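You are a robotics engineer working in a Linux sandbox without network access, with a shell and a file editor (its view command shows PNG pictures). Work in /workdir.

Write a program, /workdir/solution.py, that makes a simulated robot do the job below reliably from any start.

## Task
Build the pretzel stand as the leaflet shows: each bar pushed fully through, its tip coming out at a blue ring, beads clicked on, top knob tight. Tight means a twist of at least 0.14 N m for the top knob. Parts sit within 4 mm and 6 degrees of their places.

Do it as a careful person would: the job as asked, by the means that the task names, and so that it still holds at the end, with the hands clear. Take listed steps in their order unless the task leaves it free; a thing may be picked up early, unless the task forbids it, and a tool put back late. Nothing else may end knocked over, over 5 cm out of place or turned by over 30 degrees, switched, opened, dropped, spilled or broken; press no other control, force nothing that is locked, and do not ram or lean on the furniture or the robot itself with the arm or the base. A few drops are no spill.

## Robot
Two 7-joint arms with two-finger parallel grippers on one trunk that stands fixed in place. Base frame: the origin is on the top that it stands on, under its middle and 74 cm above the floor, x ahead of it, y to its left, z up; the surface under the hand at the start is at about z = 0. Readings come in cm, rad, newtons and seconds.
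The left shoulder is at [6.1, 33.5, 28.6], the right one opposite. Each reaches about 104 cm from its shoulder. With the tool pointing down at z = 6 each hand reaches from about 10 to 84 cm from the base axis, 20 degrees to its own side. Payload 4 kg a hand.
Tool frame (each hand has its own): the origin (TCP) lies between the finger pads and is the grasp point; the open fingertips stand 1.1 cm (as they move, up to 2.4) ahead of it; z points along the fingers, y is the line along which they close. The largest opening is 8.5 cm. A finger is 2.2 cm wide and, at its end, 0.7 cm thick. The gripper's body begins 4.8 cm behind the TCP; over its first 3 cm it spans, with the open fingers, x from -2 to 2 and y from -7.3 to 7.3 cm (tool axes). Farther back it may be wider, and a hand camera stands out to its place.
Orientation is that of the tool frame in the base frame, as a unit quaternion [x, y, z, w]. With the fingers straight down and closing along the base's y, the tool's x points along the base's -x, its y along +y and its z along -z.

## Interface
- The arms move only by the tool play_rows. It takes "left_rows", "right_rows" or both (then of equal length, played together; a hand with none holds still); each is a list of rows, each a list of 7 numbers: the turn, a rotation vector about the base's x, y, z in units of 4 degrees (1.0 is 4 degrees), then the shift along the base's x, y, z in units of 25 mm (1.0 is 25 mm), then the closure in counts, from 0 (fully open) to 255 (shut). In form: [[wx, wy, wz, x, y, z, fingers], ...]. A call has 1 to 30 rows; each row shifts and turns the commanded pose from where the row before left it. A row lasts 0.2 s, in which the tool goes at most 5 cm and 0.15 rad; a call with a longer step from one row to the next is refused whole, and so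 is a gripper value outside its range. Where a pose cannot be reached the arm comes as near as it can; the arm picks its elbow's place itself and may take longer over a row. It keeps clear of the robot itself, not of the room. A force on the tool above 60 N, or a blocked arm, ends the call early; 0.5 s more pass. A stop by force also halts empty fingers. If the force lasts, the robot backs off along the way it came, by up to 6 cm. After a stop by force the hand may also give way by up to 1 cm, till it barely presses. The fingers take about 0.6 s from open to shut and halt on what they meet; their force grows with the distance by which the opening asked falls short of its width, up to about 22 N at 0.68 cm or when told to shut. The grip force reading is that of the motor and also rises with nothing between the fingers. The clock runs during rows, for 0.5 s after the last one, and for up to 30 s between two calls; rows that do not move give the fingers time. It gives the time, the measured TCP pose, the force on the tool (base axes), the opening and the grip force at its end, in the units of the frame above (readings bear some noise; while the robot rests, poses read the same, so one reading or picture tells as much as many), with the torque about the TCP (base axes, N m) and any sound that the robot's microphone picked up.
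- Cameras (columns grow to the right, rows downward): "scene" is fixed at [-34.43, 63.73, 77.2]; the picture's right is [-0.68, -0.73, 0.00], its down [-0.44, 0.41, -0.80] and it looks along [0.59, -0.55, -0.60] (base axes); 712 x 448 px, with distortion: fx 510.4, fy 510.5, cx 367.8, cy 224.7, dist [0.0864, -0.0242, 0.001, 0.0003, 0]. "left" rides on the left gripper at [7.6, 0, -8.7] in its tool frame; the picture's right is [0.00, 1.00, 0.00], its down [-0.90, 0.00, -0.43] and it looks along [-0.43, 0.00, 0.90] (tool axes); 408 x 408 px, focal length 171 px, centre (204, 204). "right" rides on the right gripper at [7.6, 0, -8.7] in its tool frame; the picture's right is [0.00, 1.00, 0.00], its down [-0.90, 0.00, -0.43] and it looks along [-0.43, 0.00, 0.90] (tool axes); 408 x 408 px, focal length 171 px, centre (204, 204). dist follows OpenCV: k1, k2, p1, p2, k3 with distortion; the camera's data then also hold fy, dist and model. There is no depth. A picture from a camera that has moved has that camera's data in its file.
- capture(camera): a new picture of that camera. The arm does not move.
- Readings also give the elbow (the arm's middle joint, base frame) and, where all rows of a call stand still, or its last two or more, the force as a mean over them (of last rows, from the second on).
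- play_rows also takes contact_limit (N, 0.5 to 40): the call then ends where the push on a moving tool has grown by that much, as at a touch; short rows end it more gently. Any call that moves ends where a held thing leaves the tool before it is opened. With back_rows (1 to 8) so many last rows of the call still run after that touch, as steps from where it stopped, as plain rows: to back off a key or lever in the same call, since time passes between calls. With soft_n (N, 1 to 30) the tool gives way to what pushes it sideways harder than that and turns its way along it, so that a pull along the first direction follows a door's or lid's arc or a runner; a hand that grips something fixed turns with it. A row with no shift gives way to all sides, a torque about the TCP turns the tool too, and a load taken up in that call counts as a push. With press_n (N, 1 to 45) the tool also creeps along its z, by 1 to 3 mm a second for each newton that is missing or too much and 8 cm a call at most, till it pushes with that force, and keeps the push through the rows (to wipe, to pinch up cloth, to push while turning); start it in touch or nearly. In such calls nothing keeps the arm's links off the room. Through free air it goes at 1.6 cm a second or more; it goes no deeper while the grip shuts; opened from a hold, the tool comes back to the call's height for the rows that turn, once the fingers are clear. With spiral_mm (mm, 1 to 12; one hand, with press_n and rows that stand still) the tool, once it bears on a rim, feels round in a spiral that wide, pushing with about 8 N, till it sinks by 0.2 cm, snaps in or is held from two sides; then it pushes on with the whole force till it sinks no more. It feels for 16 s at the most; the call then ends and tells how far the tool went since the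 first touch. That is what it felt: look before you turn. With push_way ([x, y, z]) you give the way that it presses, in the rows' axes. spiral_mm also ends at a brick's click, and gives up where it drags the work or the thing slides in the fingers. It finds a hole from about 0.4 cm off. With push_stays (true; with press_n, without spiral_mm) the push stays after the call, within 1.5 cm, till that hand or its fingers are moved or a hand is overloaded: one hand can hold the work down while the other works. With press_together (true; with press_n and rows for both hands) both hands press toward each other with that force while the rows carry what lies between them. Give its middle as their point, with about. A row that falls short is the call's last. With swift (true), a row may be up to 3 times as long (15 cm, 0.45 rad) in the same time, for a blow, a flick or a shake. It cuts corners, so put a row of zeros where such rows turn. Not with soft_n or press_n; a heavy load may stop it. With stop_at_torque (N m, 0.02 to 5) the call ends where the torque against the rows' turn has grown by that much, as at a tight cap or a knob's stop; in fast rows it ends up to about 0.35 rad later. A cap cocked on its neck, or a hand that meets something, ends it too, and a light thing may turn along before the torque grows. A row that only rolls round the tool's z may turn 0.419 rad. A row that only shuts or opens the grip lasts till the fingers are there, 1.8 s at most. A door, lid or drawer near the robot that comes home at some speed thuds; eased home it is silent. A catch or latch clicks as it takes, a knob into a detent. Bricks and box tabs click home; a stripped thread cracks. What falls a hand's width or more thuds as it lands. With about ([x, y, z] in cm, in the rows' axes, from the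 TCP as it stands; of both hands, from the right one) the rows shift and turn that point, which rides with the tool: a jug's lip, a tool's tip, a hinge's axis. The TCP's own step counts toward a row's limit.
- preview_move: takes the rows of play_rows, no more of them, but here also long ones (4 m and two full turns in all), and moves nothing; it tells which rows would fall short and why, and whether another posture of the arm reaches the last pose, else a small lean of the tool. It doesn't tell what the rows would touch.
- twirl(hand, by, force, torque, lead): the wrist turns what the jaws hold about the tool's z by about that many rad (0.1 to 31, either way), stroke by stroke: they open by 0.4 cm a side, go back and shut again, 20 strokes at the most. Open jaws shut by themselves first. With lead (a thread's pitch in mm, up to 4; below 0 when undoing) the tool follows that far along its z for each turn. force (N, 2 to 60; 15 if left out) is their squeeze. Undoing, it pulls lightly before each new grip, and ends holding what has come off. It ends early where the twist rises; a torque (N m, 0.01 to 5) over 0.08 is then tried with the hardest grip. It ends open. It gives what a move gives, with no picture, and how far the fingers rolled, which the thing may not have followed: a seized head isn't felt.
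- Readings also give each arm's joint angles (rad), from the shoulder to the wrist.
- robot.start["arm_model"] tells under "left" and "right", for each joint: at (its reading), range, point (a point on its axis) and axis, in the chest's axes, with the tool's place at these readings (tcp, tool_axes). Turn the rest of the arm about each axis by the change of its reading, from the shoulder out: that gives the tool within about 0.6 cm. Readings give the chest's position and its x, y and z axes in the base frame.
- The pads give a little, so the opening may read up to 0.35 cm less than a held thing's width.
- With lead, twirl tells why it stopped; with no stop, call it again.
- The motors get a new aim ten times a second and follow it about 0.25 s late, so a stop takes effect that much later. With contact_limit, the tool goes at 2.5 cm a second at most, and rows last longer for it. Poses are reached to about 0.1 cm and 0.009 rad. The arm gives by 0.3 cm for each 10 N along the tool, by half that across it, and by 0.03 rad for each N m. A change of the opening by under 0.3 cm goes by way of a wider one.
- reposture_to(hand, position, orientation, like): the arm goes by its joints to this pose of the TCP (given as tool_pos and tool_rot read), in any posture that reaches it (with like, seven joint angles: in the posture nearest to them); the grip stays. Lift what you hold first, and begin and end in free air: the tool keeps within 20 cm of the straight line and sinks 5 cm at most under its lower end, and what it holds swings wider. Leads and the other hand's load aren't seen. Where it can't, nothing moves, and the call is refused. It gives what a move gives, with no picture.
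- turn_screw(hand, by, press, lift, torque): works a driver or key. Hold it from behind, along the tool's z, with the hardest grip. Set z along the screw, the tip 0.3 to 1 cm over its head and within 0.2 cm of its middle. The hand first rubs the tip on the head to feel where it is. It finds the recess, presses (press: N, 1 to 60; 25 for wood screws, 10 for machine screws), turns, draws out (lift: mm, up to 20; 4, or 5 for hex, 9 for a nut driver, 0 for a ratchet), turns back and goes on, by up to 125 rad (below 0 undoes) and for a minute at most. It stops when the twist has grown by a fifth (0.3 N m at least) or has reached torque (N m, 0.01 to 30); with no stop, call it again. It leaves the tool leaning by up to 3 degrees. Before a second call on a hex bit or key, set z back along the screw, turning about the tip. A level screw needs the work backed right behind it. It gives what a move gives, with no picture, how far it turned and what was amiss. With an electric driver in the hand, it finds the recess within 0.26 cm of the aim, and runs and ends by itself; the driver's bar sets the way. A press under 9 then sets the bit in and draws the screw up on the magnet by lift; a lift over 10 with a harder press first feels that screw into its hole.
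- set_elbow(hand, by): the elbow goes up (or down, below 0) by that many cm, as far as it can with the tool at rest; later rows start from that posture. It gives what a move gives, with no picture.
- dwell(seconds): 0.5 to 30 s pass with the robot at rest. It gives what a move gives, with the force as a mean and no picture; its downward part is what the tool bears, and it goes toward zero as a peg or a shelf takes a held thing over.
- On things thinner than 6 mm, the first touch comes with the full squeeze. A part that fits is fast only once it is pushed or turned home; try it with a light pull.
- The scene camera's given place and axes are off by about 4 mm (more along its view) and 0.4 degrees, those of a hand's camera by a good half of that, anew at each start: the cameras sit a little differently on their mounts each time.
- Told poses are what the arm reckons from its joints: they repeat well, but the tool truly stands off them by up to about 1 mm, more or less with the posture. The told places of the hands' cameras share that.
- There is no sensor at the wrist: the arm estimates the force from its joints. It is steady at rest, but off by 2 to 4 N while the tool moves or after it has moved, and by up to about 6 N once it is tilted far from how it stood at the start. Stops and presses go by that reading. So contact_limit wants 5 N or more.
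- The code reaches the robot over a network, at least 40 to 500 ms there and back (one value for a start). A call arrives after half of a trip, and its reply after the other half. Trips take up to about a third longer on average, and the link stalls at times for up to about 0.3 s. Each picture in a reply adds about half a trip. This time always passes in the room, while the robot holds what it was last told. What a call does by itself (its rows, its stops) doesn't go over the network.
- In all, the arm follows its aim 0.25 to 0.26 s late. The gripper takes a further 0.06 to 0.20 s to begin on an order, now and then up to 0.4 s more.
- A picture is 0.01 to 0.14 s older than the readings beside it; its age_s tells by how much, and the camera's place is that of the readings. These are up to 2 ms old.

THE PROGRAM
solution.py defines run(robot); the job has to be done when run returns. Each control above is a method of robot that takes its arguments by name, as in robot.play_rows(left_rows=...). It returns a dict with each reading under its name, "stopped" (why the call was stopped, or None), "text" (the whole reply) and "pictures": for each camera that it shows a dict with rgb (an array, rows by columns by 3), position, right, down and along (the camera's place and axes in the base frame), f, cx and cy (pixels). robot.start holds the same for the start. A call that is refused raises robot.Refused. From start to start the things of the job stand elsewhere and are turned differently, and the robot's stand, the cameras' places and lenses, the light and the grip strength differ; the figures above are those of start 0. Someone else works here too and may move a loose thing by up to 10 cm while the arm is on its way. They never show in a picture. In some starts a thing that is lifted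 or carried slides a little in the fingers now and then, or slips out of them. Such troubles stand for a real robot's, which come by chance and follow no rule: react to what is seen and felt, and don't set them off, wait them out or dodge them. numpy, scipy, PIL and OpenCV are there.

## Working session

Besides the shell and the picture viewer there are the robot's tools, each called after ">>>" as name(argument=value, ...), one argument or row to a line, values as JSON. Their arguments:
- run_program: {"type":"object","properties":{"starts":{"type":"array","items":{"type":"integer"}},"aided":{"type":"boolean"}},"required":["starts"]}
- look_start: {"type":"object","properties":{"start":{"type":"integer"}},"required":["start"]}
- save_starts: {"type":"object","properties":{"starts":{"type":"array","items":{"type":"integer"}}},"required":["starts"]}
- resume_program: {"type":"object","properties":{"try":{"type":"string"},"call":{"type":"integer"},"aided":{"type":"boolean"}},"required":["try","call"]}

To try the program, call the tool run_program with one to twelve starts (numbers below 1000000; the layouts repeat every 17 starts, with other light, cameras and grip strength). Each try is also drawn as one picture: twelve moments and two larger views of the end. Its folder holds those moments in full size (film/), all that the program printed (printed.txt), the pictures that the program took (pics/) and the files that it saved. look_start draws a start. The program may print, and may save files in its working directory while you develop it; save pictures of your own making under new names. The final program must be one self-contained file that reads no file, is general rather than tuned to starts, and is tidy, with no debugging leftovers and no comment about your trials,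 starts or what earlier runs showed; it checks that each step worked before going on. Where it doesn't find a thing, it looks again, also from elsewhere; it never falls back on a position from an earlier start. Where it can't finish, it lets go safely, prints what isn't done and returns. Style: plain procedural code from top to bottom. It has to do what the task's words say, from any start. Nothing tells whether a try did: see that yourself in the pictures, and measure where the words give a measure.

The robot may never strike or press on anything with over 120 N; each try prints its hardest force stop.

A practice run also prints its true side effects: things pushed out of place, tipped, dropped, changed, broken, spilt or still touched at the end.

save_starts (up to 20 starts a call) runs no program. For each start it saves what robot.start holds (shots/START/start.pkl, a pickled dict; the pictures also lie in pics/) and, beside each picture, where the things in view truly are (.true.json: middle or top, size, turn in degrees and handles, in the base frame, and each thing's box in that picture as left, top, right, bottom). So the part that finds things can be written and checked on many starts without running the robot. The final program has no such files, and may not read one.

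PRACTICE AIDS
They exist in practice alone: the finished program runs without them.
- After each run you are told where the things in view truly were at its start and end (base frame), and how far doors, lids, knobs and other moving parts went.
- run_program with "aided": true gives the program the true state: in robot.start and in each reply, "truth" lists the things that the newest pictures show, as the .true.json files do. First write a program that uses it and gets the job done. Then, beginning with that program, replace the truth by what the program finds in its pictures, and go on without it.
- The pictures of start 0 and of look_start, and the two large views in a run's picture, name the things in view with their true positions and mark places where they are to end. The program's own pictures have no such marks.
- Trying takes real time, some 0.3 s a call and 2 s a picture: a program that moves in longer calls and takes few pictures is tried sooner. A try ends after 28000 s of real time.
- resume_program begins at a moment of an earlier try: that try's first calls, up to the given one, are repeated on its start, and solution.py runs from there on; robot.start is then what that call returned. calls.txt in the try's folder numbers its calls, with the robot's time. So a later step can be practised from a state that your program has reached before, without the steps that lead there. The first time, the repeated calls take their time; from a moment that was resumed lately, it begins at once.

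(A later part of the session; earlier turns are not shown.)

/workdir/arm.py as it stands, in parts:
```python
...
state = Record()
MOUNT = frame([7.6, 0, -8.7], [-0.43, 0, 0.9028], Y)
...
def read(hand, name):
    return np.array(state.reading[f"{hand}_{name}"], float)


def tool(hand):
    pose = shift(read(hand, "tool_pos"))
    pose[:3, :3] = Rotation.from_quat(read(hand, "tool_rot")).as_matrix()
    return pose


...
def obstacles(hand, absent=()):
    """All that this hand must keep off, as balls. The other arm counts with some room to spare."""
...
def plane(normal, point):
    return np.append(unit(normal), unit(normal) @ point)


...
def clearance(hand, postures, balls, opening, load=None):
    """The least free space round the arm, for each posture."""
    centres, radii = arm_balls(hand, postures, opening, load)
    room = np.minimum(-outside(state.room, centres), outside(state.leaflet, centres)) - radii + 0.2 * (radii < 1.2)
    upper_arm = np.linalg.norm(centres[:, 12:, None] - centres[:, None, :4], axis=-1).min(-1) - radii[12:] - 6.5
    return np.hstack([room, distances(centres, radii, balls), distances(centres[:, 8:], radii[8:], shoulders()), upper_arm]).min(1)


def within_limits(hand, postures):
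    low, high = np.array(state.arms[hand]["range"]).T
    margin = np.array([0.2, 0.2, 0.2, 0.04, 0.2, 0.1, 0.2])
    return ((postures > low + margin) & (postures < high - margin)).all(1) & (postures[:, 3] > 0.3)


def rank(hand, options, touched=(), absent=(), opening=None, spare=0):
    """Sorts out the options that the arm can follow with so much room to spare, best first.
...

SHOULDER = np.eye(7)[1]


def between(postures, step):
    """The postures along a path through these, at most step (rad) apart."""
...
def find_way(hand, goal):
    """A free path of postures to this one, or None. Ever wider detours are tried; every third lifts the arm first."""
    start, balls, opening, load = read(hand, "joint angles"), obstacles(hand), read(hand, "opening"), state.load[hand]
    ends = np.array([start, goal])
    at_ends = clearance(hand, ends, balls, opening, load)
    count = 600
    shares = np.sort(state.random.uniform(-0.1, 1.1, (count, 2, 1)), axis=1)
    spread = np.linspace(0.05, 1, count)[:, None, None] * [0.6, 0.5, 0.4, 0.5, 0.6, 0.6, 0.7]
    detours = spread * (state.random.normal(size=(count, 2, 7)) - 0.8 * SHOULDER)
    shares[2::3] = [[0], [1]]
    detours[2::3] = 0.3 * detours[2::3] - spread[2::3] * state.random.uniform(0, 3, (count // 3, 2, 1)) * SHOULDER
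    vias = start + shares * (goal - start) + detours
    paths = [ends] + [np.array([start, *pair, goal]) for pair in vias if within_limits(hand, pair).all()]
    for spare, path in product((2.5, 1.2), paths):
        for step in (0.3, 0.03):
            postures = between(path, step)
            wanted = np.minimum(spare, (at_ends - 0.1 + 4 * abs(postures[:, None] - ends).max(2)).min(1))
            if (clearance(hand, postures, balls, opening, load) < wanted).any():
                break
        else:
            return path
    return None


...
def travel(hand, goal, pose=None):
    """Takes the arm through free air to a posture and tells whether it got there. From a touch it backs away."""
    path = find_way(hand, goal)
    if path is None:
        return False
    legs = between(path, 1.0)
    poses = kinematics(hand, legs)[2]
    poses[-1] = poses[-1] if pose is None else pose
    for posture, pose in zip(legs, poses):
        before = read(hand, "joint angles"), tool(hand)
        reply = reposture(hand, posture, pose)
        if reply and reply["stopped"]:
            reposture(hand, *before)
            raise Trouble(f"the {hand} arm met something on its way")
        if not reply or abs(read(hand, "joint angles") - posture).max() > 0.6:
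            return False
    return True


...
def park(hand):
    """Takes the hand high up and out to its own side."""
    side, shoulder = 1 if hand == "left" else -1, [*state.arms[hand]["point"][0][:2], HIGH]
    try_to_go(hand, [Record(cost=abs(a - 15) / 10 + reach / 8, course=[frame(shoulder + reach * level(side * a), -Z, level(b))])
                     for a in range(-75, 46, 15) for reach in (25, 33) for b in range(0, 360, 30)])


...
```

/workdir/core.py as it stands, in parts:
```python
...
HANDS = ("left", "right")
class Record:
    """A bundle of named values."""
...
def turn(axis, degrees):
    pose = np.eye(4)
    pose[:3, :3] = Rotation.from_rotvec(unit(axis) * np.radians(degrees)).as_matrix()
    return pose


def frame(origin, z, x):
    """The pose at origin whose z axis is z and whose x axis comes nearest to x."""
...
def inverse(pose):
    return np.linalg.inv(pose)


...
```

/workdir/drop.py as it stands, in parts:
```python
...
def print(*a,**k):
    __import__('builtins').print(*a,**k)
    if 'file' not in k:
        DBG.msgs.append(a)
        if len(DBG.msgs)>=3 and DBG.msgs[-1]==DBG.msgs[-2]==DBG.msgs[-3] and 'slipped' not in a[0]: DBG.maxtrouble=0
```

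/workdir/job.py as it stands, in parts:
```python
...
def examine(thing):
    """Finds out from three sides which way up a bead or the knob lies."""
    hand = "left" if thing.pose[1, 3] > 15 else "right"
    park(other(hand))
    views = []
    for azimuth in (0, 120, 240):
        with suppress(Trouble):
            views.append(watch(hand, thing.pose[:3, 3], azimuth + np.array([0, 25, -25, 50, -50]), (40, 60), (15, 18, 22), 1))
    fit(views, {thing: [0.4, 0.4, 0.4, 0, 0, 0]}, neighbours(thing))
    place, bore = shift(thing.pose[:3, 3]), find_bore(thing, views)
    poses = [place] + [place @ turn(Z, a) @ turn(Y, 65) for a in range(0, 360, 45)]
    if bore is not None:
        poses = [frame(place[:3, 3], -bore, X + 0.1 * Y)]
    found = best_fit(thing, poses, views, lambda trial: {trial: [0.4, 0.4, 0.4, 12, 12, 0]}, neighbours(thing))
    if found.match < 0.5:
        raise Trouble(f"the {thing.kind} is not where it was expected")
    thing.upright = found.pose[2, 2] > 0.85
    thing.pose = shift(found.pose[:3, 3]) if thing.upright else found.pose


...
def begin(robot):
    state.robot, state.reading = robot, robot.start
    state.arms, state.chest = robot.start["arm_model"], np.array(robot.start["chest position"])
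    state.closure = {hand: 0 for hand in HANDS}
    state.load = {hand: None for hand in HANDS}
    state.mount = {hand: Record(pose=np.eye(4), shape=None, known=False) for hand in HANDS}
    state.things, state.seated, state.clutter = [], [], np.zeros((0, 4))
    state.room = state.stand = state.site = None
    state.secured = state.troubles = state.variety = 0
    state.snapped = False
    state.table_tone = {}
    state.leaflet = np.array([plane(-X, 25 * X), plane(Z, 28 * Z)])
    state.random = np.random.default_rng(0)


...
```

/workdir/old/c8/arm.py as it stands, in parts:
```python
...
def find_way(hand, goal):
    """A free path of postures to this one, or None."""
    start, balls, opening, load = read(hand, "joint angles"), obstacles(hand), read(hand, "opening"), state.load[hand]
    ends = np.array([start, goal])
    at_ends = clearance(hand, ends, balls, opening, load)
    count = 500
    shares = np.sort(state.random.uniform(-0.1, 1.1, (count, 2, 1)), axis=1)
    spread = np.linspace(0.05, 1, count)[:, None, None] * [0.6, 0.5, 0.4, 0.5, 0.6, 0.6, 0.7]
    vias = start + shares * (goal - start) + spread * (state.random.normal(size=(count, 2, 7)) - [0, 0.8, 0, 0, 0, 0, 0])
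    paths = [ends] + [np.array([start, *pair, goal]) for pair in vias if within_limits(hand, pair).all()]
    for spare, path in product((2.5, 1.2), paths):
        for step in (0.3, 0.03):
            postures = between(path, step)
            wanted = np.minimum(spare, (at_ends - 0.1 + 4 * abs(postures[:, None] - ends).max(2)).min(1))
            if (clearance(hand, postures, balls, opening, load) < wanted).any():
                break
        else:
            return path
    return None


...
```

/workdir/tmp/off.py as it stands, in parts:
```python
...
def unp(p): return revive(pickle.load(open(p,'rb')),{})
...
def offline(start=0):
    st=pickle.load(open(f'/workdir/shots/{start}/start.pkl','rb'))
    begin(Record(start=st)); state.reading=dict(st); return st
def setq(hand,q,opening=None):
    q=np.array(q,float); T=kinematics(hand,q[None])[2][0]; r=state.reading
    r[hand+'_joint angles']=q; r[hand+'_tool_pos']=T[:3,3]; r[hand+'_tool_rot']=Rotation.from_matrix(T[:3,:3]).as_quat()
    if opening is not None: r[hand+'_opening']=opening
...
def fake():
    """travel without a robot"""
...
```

```bash
cd /workdir && export OMP_NUM_THREADS=1 OPENBLAS_NUM_THREADS=1; sed -n 150,175p runs/035_start2/log.txt | cut -c1-200; cat > tmp/way2.py <<'E'
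import sys
exec(open('/workdir/tmp/off.py').read())
import time
for run,n in (('035_start2',695),('035_start15',744)):
    offline(int(run.split('start')[1])%17); vars(state).update(unp(f'/workdir/runs/{run}/state{n:04d}.pkl')); fake()
    setq('left',[-0.26, -0.16, 0.0, 1.7, 0.0, 1.6, 0.26],8.5); home=[0.26,-0.16,0,1.7,0,1.6,0]
    q=[2.28, 0.96, -0.43, 2.26, 0.88, 1.26, 2.39]
    setq('right',q,6); print(clearance('right',np.array([q]),obstacles('right'),6)); t0=time.process_time(); park('right'); print('from stuck',read('right','joint angles'),round(time.process_time()-t0,1))
    sides=state.table[:,:3]; far,right,near,left=state.table[:,3]
    state.room=np.array([[*sides[0], far - 1.5], [*sides[1], right - 1.5], [*sides[3], left + 30], plane(sides[2] - 0.2 * Z, (near + 2) * sides[2]), plane(-Z, 0 * Z), plane(Z, 100 * Z)])
    rng=np.random.default_rng(1); ok=fail=0; t0=time.process_time(); mins=[]
    for i in range(60):
        target=np.array([rng.uniform(8,60),rng.uniform(-45,15),1.1]); az=rng.uniform(0,360); el=rng.choice([40,60]); d=rng.choice([15,18,22]); up=Z*rng.choice([1,-1])
        out = (turn(Z, az) @ turn(Y, -el))[:3, 0]; cam = frame(target + d * out, -out, np.cross(up, out)) @ turn(X, -14)
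        setq('right',home,8.5); R=rank('right',[Record(cost=0,course=[cam@inverse(MOUNT)])],spare=1)
        for o in R[:1]+R[-1:]:
            setq('right',o.posture); p=find_way('right',np.array(home))
            if p is None: print('fail',o.posture,tool('right')[:3,3],tool('right')[:3,2],clearance('right',o.posture[None],obstacles('right'),8.5))
E
python3 tmp/way2.py
```

```text
688   ! try_to_go<go<watch r F [1.0, -2.5, -1.1] {'stopped': 'stopped (right hand): the arm was blocked (hand on something outside); the commanded pose is now the measured one', '
689   ! try_to_go<go<watch r F [-0.9, -3.5, -1.2] {'stopped': 'stopped (right hand): the arm was blocked (hand on something outside); the commanded pose is now the measured one', '
690 REFUSED reposture_to it found no way there; nothing moved {'hand': 'right', 'position': [5.05, -15.47, 4.36], 'like': [2.06, 1.37, -0.9, 2.26, 1.01, 1.65, 2.37], 'orientation': [0.86, 0.07, 0.51, 
691   ! try_to_go<go<watch r F [-0.2, -3.2, -2.6] {'stopped': 'stopped (right hand): the arm was blocked (hand on something outside); the commanded pose is now the measured one', '
692   ! try_to_go<go<watch r F [-0.3, -3.5, -1.4] {'stopped': 'stopped (right hand): the arm was blocked (hand on something outside); the commanded pose is now the measured one', '
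693 REFUSED reposture_to it found no way there; nothing moved {'hand': 'right', 'position': [5.05, -15.47, 4.36], 'like': [2.06, 1.37, -0.9, 2.26, 1.01, 1.65, 2.37], 'orientation': [0.86, 0.07, 0.51, 
693 - shift_aside bead t 1598.8 cpu 285 real 2523
694   ! open_to<pick<shift_aside r F [-0.3, -3.2, -1.4] {'hardest press of base, trunk or arm so far': '61 N', 'stops so far': 4}
695   ! try_to_go<park<go l F [-1.4, 0.5, -0.8] {'hardest press of base, trunk or arm so far': '61 N', 'stops so far': 4}
695 TROUBLE the right arm finds no way to its place ['shift_aside:1177', 'pick:1091', 'go:554']
695 == let_go t 1607.8 cpu 301 real 2547
696   ! open_to<let_go<let_go r F [-0.3, -3.1, -1.3] {'hardest press of base, trunk or arm so far': '61 N', 'stops so far': 4}
696 == survey t 1620.8 cpu 301 real 2557
697   ! try_to_go<go<look_round l F [-0.3, 0.7, 0.7] {'hardest press of base, trunk or arm so far': '61 N', 'stops so far': 4}
698   ! try_to_go<go<look_round l F [0.1, 0.1, 0.6] {'hardest press of base, trunk or arm so far': '61 N', 'stops so far': 4}
699   ! try_to_go<go<look_round l F [-0.6, 1.4, 0.3] {'hardest press of base, trunk or arm so far': '61 N', 'stops so far': 4}
701   ! look_round<survey<survey l F [-1.3, 0.0, 0.0] {'hardest press of base, trunk or arm so far': '61 N', 'stops so far': 4}
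703   ! look_round<survey<survey l F [-1.3, 0.1, 0.9] {'hardest press of base, trunk or arm so far': '61 N', 'stops so far': 4}
705   ! look_round<survey<survey l F [-0.3, 0.3, 0.1] {'hardest press of base, trunk or arm so far': '61 N', 'stops so far': 4}
707   ! look_round<survey<survey l F [-0.1, 0.7, 1.2] {'hardest press of base, trunk or arm so far': '61 N', 'stops so far': 4}
709   ! try_to_go<park<look_round l F [-0.2, -0.3, -0.4] {'hardest press of base, trunk or arm so far': '61 N', 'stops so far': 4}
710   ! try_to_go<park<look_round l F [-0.9, -0.4, 0.8] {'hardest press of base, trunk or arm so far': '61 N', 'stops so far': 4}
711   ! try_to_go<park<go l F [-1.0, -0.5, 0.4] {'hardest press of base, trunk or arm so far': '61 N', 'stops so far': 4}
711 TROUBLE the right arm finds no way to its place ['survey:947', 'look_round:920', 'go:554']
711 TRUTH bead[31.0,9.0,1.1]t81 bead[47.3,3.0,13.5]t90 bead[20.8,26.1,1.2]t80 bead[17.7,-13.3,1.1]t99
711 == let_go t 1660.3 cpu 328 real 2629
[2.43]
from stuck [ 2.28  0.96 -0.43  2.26  0.88  1.26  2.39] 11.0
fail [ 0.97  1.31  1.35  1.39  2.53 -1.19 -1.34] [ 59.78 -30.32   8.71] [ 0.03 -0.62 -0.78] [4.17]
fail [ 1.46  1.23  0.45  0.69 -0.14  1.88  0.48] [23.77 15.07  8.67] [ 0.05 -0.62 -0.78] [1.54]
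[2.42]
from stuck [-0.27 -0.15  0.    1.7   0.    1.6   1.31] 1.7
fail [ 0.97  1.31  1.35  1.39  2.53 -1.19 -1.34] [ 59.79 -30.34   8.73] [ 0.03 -0.62 -0.78] [3.59]
```

```bash
cd /workdir && export OMP_NUM_THREADS=1 OPENBLAS_NUM_THREADS=1; python3 - <<'E'
def sub(f,a,b):
    s=open(f).read(); assert s.count(a)==1,(f,a,s.count(a)); open(f,'w').write(s.replace(a,b))
sub('arm.py','''    count = 600
    shares = np.sort(state.random.uniform(-0.1, 1.1, (count, 2, 1)), axis=1)
    spread = np.linspace(0.05, 1, count)[:, None, None] * [0.6, 0.5, 0.4, 0.5, 0.6, 0.6, 0.7]
    detours = spread * (state.random.normal(size=(count, 2, 7)) - 0.8 * SHOULDER)
    shares[2::3] = [[0], [1]]
    detours[2::3] = 0.3 * detours[2::3] - spread[2::3] * state.random.uniform(0, 3, (count // 3, 2, 1)) * SHOULDER
    vias = start + shares * (goal - start) + detours
    paths = [ends] + [np.array([start, *pair, goal]) for pair in vias if within_limits(hand, pair).all()]
''','''    count = 500
    shares = np.sort(state.random.uniform(-0.1, 1.1, (count, 2, 1)), axis=1)
    spread = np.linspace(0.05, 1, count)[:, None, None] * [0.6, 0.5, 0.4, 0.5, 0.6, 0.6, 0.7]
    vias = start + shares * (goal - start) + spread * (state.random.normal(size=(count, 2, 7)) - [0, 0.8, 0, 0, 0, 0, 0])
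    paths = [ends] + [np.array([start, *pair, goal]) for pair in vias if within_limits(hand, pair).all()]
    paths += [np.array([start, *state.trail[hand][:legs], goal]) for legs in range(1, 25)]
''')
sub('arm.py','''Ever wider detours are tried; every third lifts the arm first."""''','''Ever wider detours are tried, then the way the arm came."""''')
sub('arm.py','''SHOULDER = np.eye(7)[1]


''','')
sub('arm.py','''            return False
    return True


def choices''','''            return False
        state.trail[hand].insert(0, posture)
    return True


def choices''')
sub('job.py','''    state.load = {hand: None for hand in HANDS}
''','''    state.load = {hand: None for hand in HANDS}
    state.trail = {hand: [] for hand in HANDS}
''')
sub('job.py','''(40, 60), (15, 18, 22), 1))''','''(40, 60), (15, 18, 22), 1.2))''')
E
cat tmp/dry.py | head -60; python3 -m pyflakes --version; python3 -m flake8 --version; python3 -m pycodestyle --version; python3 -m black --version
```

```text
exec(open('/workdir/tmp/off.py').read())
import time,os,traceback
VERB=os.environ.get('V')
def dry():
    g=globals(); D=Record(n=0,t=0,aim={})
    def call(name,**k):
        D.n+=1; stopped=None
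        if name=='reposture_to':
            D.t+=1+2.7*abs(read(k['hand'],'joint angles')-k['like']).max(); setq(k['hand'],k['like'])
        if name=='play_rows':
            h='left' if 'left_rows' in k else 'right'; T=tool(h); q=read(h,'joint angles')
            for r in k[h+'_rows']:
                T=T.copy(); T[:3,:3]=Rotation.from_rotvec(np.radians(4*np.array(r[:3]))).as_matrix()@T[:3,:3]; T[:3,3]+=2.5*np.array(r[3:6])
                q,ok=solve(h,T[None],q[None],8); q=q[0]; D.t+=0.2
                if not ok[0] or not within_limits(h,q[None])[0]: print('   !! row short',h,q,[x.name for x in traceback.extract_stack()[-6:-2]]); break
            D.t+=0.7
            setq(h,q,None if state.closure[h]==255 else 8.5-state.closure[h]/30)
        if name=='twirl': stopped='torque asked for'
        if k.get('contact_limit')==6 and 'right_rows' in k and state.load['right']: state.snapped=True
        for hand,load in state.load.items():
            if load: load.pose=tool(hand)@load.in_hand
        return {**state.reading,'stopped':stopped}
    def shut_on(hand,width): open_to(hand,0); state.reading[hand+'_opening']=width
    _open=g['open_to']
    def open_to(hand,width): _open(hand,width); state.reading[hand+'_opening']=width
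    def confirm(views,doubts,others=None):
        for t in doubts: t.match=1
        if others and os.environ.get("PUSH"):
            D.c=getattr(D,"c",0)+1
            for t in doubts: t.pose=t.pose@shift(0,0,-.3*(D.c%2))
    def examine(thing): thing.upright=True
    def look(hand): D.n+=1; D.t+=0.5
    g.update(call=call,shut_on=shut_on,open_to=open_to,confirm=confirm,look=look,examine=examine)
    state.robot=Record(Refused=KeyError)
    for n in ('set_post','slide_stand','build_level','screw_on_knob','shift_aside','put_down','park','set_bar','set_bead'):
        def mk(n,f):
            def w(*a):
                if VERB or n in('shift_aside',): print('  -',n,[getattr(x,'kind',x) for x in a],round(D.t),round(time.process_time()))
                return f(*a)
            return w
        g[n]=mk(n,g[n])
    return D
if __name__=='__main__':
  D=None
  for s in map(int,sys.argv[1:]):
    f=f'/workdir/tmp/found{s}.pkl'
    if os.path.exists(f):
        offline(s); vars(state).update(pickle.load(open(f,'rb')))
    else:
        t0=time.process_time(); vs=survey_views(s); ok=find_things(vs); print(s,ok,round(time.process_time()-t0),' '.join(f"{t.kind}{np.round(t.pose[:3,3],1).tolist()}m{t.match:.2f}".replace(' ','') for t in state.things),len(state.clutter))
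        pickle.dump({k:v for k,v in vars(state).items() if k in('things','foot','table','room','leaflet','clutter')},open(f,'wb'))
    if D is None: D=dry()
    state.robot=Record(Refused=KeyError); D.n=D.t=0; t0=time.process_time()
    try:
        for hand in HANDS: glide(hand, (HIGH - tool(hand)[2, 3]) * Z, limit=None)
        build(); res='OK'
    except Trouble as e: res=f'TROUBLE {e} '+str([x.name+':'+str(x.lineno) for x in traceback.extract_tb(e.__traceback__) if x.name!='w'][-4:])
    print(s,res,'site',state.site and (state.site.pose[:2,3],round(heading(state.site.pose[:3,0]))),'calls',D.n,'t',round(D.t),'cpu',round(time.process_time()-t0),flush=True)
python3.13: No module named pyflakes
python3.13: No module named flake8
python3.13: No module named pycodestyle
python3.13: No module named black
```

```bash
cd /workdir && for f in core.py arm.py see.py job.py; do awk -v f=$f 'length>120 {print f":"NR": "$0}' $f; done
```

```text
core.py:136:     "knob": [piece("brown", lathe((-1.8, 1.22), (-1.4, 1.53), (-0.8, 1.69), (-0.1, 1.65), (0.6, 1.45), (1.3, 0.95), (1.8, 0.2)))],
core.py:266:         stiffness, strain = np.append(prior, np.full(len(patches), (reach / 0.75) ** 2)), np.append(moved, [*swelling.values()])
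core.py:270:             step = np.linalg.solve(rows.T * weight @ rows + np.diag(stiffness), rows.T @ (weight * offset) - stiffness * strain)
arm.py:65:         step = (effect @ np.linalg.solve(effect.transpose(0, 2, 1) @ effect + 1e-3 * np.eye(6), miss[..., None]))[..., 0]
arm.py:99:     sided = np.array([[0, half + 0.35, tip - 1, 1.0], [0, half + 1.4, tip - 4.3, 1.7], [0, 4.3, -6.3, 2.3], [5.5, 2.6, -15.5, 2.4]])
arm.py:100:     return np.vstack([sided, sided * [1, -1, 1, 1], [[0, 0, -7, 2.3], [-4.3, 0, -10, 2.3], [8.2, 0, -9.9, 1.9], [0, 0, -12.5, 4.2]],
arm.py:112:     return np.concatenate([*links, apply_all(pose, balls[:, :3])], 1), np.hstack([np.full(6, 5.8), np.full(6, 5.2), balls[:, 3]])
arm.py:116:     "foot": np.array([[*(radius * level(a) - 1.5 * Z), 1.9] for radius, step in ((5.7, 24), (2.7, 60)) for a in range(0, 360, step)]),
arm.py:118:     "bar": np.vstack([chain_of_balls(0.7 * Z, 11 * Z, 0.6, 9), chain_of_balls(-0.6 * Z, -7 * Z, 0.8, 6), [[0, 0, -8.55, 1.15]]]),
arm.py:126:     return np.vstack([chain_of_balls([*state.arms[hand]["point"][0][:2], 2], state.arms[hand]["point"][1] + state.chest, 5.5, 7)
arm.py:132:     balls = [placed(thing.pose, thing.balls) for thing in state.things if thing not in absent and thing is not state.load[hand]]
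arm.py:157:     return np.hstack([room, distances(centres, radii, balls), distances(centres[:, 8:], radii[8:], shoulders()), upper_arm]).min(1)
arm.py:207:     vias = start + shares * (goal - start) + spread * (state.random.normal(size=(count, 2, 7)) - [0, 0.8, 0, 0, 0, 0, 0])
arm.py:266:     return next((option for option in islice(choices(hand, options, **details), 6) if travel(hand, option.posture, option.course[0])), None)
arm.py:272:     try_to_go(hand, [Record(cost=abs(a - 15) / 10 + reach / 8, course=[frame(shoulder + reach * level(side * a), -Z, level(b))])
see.py:17:         state.table_tone[view.hand] = np.percentile((red - blue)[shown & (abs(CELLS[..., 0] - 28) < 17) & (abs(CELLS[..., 1]) < 35)], 25)
see.py:25:     return shown, {"table": abs(warmth) < 0.07, "blue": warmth < -0.35, "warm": warmth > 0.3, "light": (warmth > 0.25) & (light > -0.05)}
see.py:58:     state.table = np.array([[*side, max((points @ side).max(), (shoulders()[:, :3] @ side).max() + 10)] for side in sides])
see.py:79:     "foot": Record(colour="warm", rests=[shift(0, 0, 3)], headings=[0], least=0.5, variants=[turn(Z, a) for a in range(0, 90, 11)]),
see.py:80:     "post": Record(colour="warm", rests=[shift(-11.4, 0, z) @ LYING for z in (1.5, 3, 4.5)], headings=range(0, 180, 3), least=0.55,
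see.py:81:                    variants=[end @ turn(Z, a) for end in (np.eye(4), shift(0, 0, 22.8) @ turn(X, 180)) for a in range(0, 360, 90)],
see.py:83:     "bar": Record(colour="light", rests=[shift(-1, 0, z) @ LYING for z in (1.6, 3.5)], headings=range(0, 360, 4), least=0.6,
see.py:87:     "bead": Record(colour="blue", rests=[shift(0, 0, 1.05), shift(0, 0, 4.1)], headings=[0], least=0.3, variants=[np.eye(4)],
see.py:107:     return [thing for thing in state.things if thing.kind == kind and thing is not state.stand and thing not in state.seated]
see.py:164:             body, rim, ring = (footprint(kind, pose, -half * CELL, (2 * half + 1,) * 2, margin) for margin in (0, 0.5, 1.4))
see.py:184:     """The best fit of a post or bar that may slope and be partly hidden: first its line, then its ends, then its marks."""
see.py:255:         fit(views, {**resting(new_thing("foot", pose)), **{mount: [0.3] * 6 for mount in state.mount.values() if not mount.known}})
see.py:270:     found = [len(find_parts(kind, due.count(kind), views, layers, taken)) == due.count(kind) for kind in ("bar", "knob", "bead")]
see.py:272:         thing.upright = not state.troubles or any(old.upright and np.linalg.norm(old.pose[:3, 3] - thing.pose[:3, 3]) < 0.6 for old in before)
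see.py:273:     cells = CELLS[::4, ::4][((layers(1.05)["warm"] > 0.6) & ~taken & ~footprint("foot", state.foot.pose, margin=0.8))[::4, ::4]]
job.py:9:     for (i, azimuth), (j, elevation), (k, distance), (m, up) in product(*map(enumerate, (azimuths, elevations, ranges, (Z, -Z)))):
job.py:63:             views.append(watch(hand, thing.pose[:3, 3], azimuth + np.array([0, 25, -25, 50, -50]), (40, 60), (15, 18, 22), 1.2))
job.py:79:     """The tool's pose on a part: it comes from the part's x side, leans toward its z and aims at this point of its axis."""
job.py:105:         options.append(Record(cost=cost + 0.3 * k, side=side, grip=hold, course=[goal @ shift(0, 0, -6), goal, shift(0, 0, 6) @ goal]))
job.py:110:     """How wide the fingers open for a part and how much room they want. In a tight place they may brush its neighbours."""
job.py:172:                 and rank(about.hand, grasps(thing.kind, pose, [WORK_GRIPS[thing.kind]])[::5], [thing], [thing, other(about.hand)], about.opening)):
job.py:214:     """Brings a part to a handier place with whichever hand and grip can get at it; a round one, if need be, from any side."""
job.py:253:     play(hand, np.diff(path, axis=0), press_n=7, push_way=way.tolist(), about=(state.load[hand].pose - tool(hand))[:3, 3].tolist())
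job.py:261:     option = go("right", [Record(cost=0, side=turn(Z, a), course=[carried("right", foot.pose @ turn(Z, a) @ shift(0, 0, z)) for z in (7, 0)])
job.py:269:         watch("left", apply(foot.pose, [0, 0, 5]), [across + side + a for a in (0, 20, -20, 40, -40) for side in (0, 180)], (25, 35), (24, 29), 3)
job.py:328:             cost = np.linalg.norm(spot[:2] - [37, 3]) / 6 + np.linalg.norm(spot - start) / 30 + 1.5 * len(in_way) + 0.4 * crowding
job.py:329:             sites += [Record(pose=frame(spot, Z, level(90 + a)), in_way=in_way, cost=cost + abs(a) / 12) for a in (0, 12, -12, 24, -24, 36, -36)]
job.py:331:     jobs = [("right", 3, [[inverse(entry(3)) @ turn(Z, a) @ shift(0, 0, z) @ KNOB_GRIP for z in (33, 24)] for a in (0, 180)]),
job.py:334:         jobs += [("left", k, [[shift(0, 0, d) @ BAR_GRIP for d in (-15, 0)]]), ("left", k, [[BACKING]]), ("right", k, [[PUSHING]]),
job.py:397:                                                          *[base @ turn(Z, a + by * share) @ grip(24.5, -90, 0) for share in np.linspace(0, 1, 7)]])
job.py:419:     return watch("right", apply(hole, [0, 0, depth]), [heading(hole[:3, 2]) + side * a for a in (75, 60, 90, 45) for side in (1, -1)])
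job.py:460:     """Pushes a bar fully through hole k: a new one, or one that hangs in there already. The right hand stays on the post."""
job.py:468:         go("left", [Record(cost=0, course=[bar.pose @ BAR_GRIP @ shift(0, 0, d) for d in (-6, 0)])], touched=[state.stand, bar])
job.py:516:         option = go("right", [Record(cost=abs(roll) / 15, roll=roll, course=[before_tip(roll, *place) for place in places])
job.py:518:                               for places in [[(7, side, -3.5), (7, -side, -3.5), (0, 0, 2.5), (0, 0, -1.5)]]], touched=[bar])
job.py:571:     """Makes sure that bar k is fully through; if it has slid back a little, it is pushed home. Tells whether it was home."""
job.py:579:         hand = next((hand for hand in hands if rank(hand, options, [state.stand, *state.seated], [other(hand)], 0)), hands[0])
job.py:634:     option = go("left", [Record(cost=abs(lean - 80) / 20 + abs(roll) / 90, grip=hold, course=[bar @ hold @ shift(0, 0, -5), bar @ hold])
job.py:635:                          for lean in (80, 90, 65) for roll in (0, 180) for hold in [steadying(lean, roll)]], touched=[stand])
job.py:640:     go("right", [Record(cost=abs(np.cos(np.radians(a))), course=[top @ turn(Z, a) @ shift(0, 0, z) @ KNOB_GRIP for z in (4, 0)])
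job.py:731:     steps = ["the post", *[f"{kind} {k + 1}" for k in range(4) for kind in ("bar", "bead")], "the top knob", "the last check of the bars"]
```

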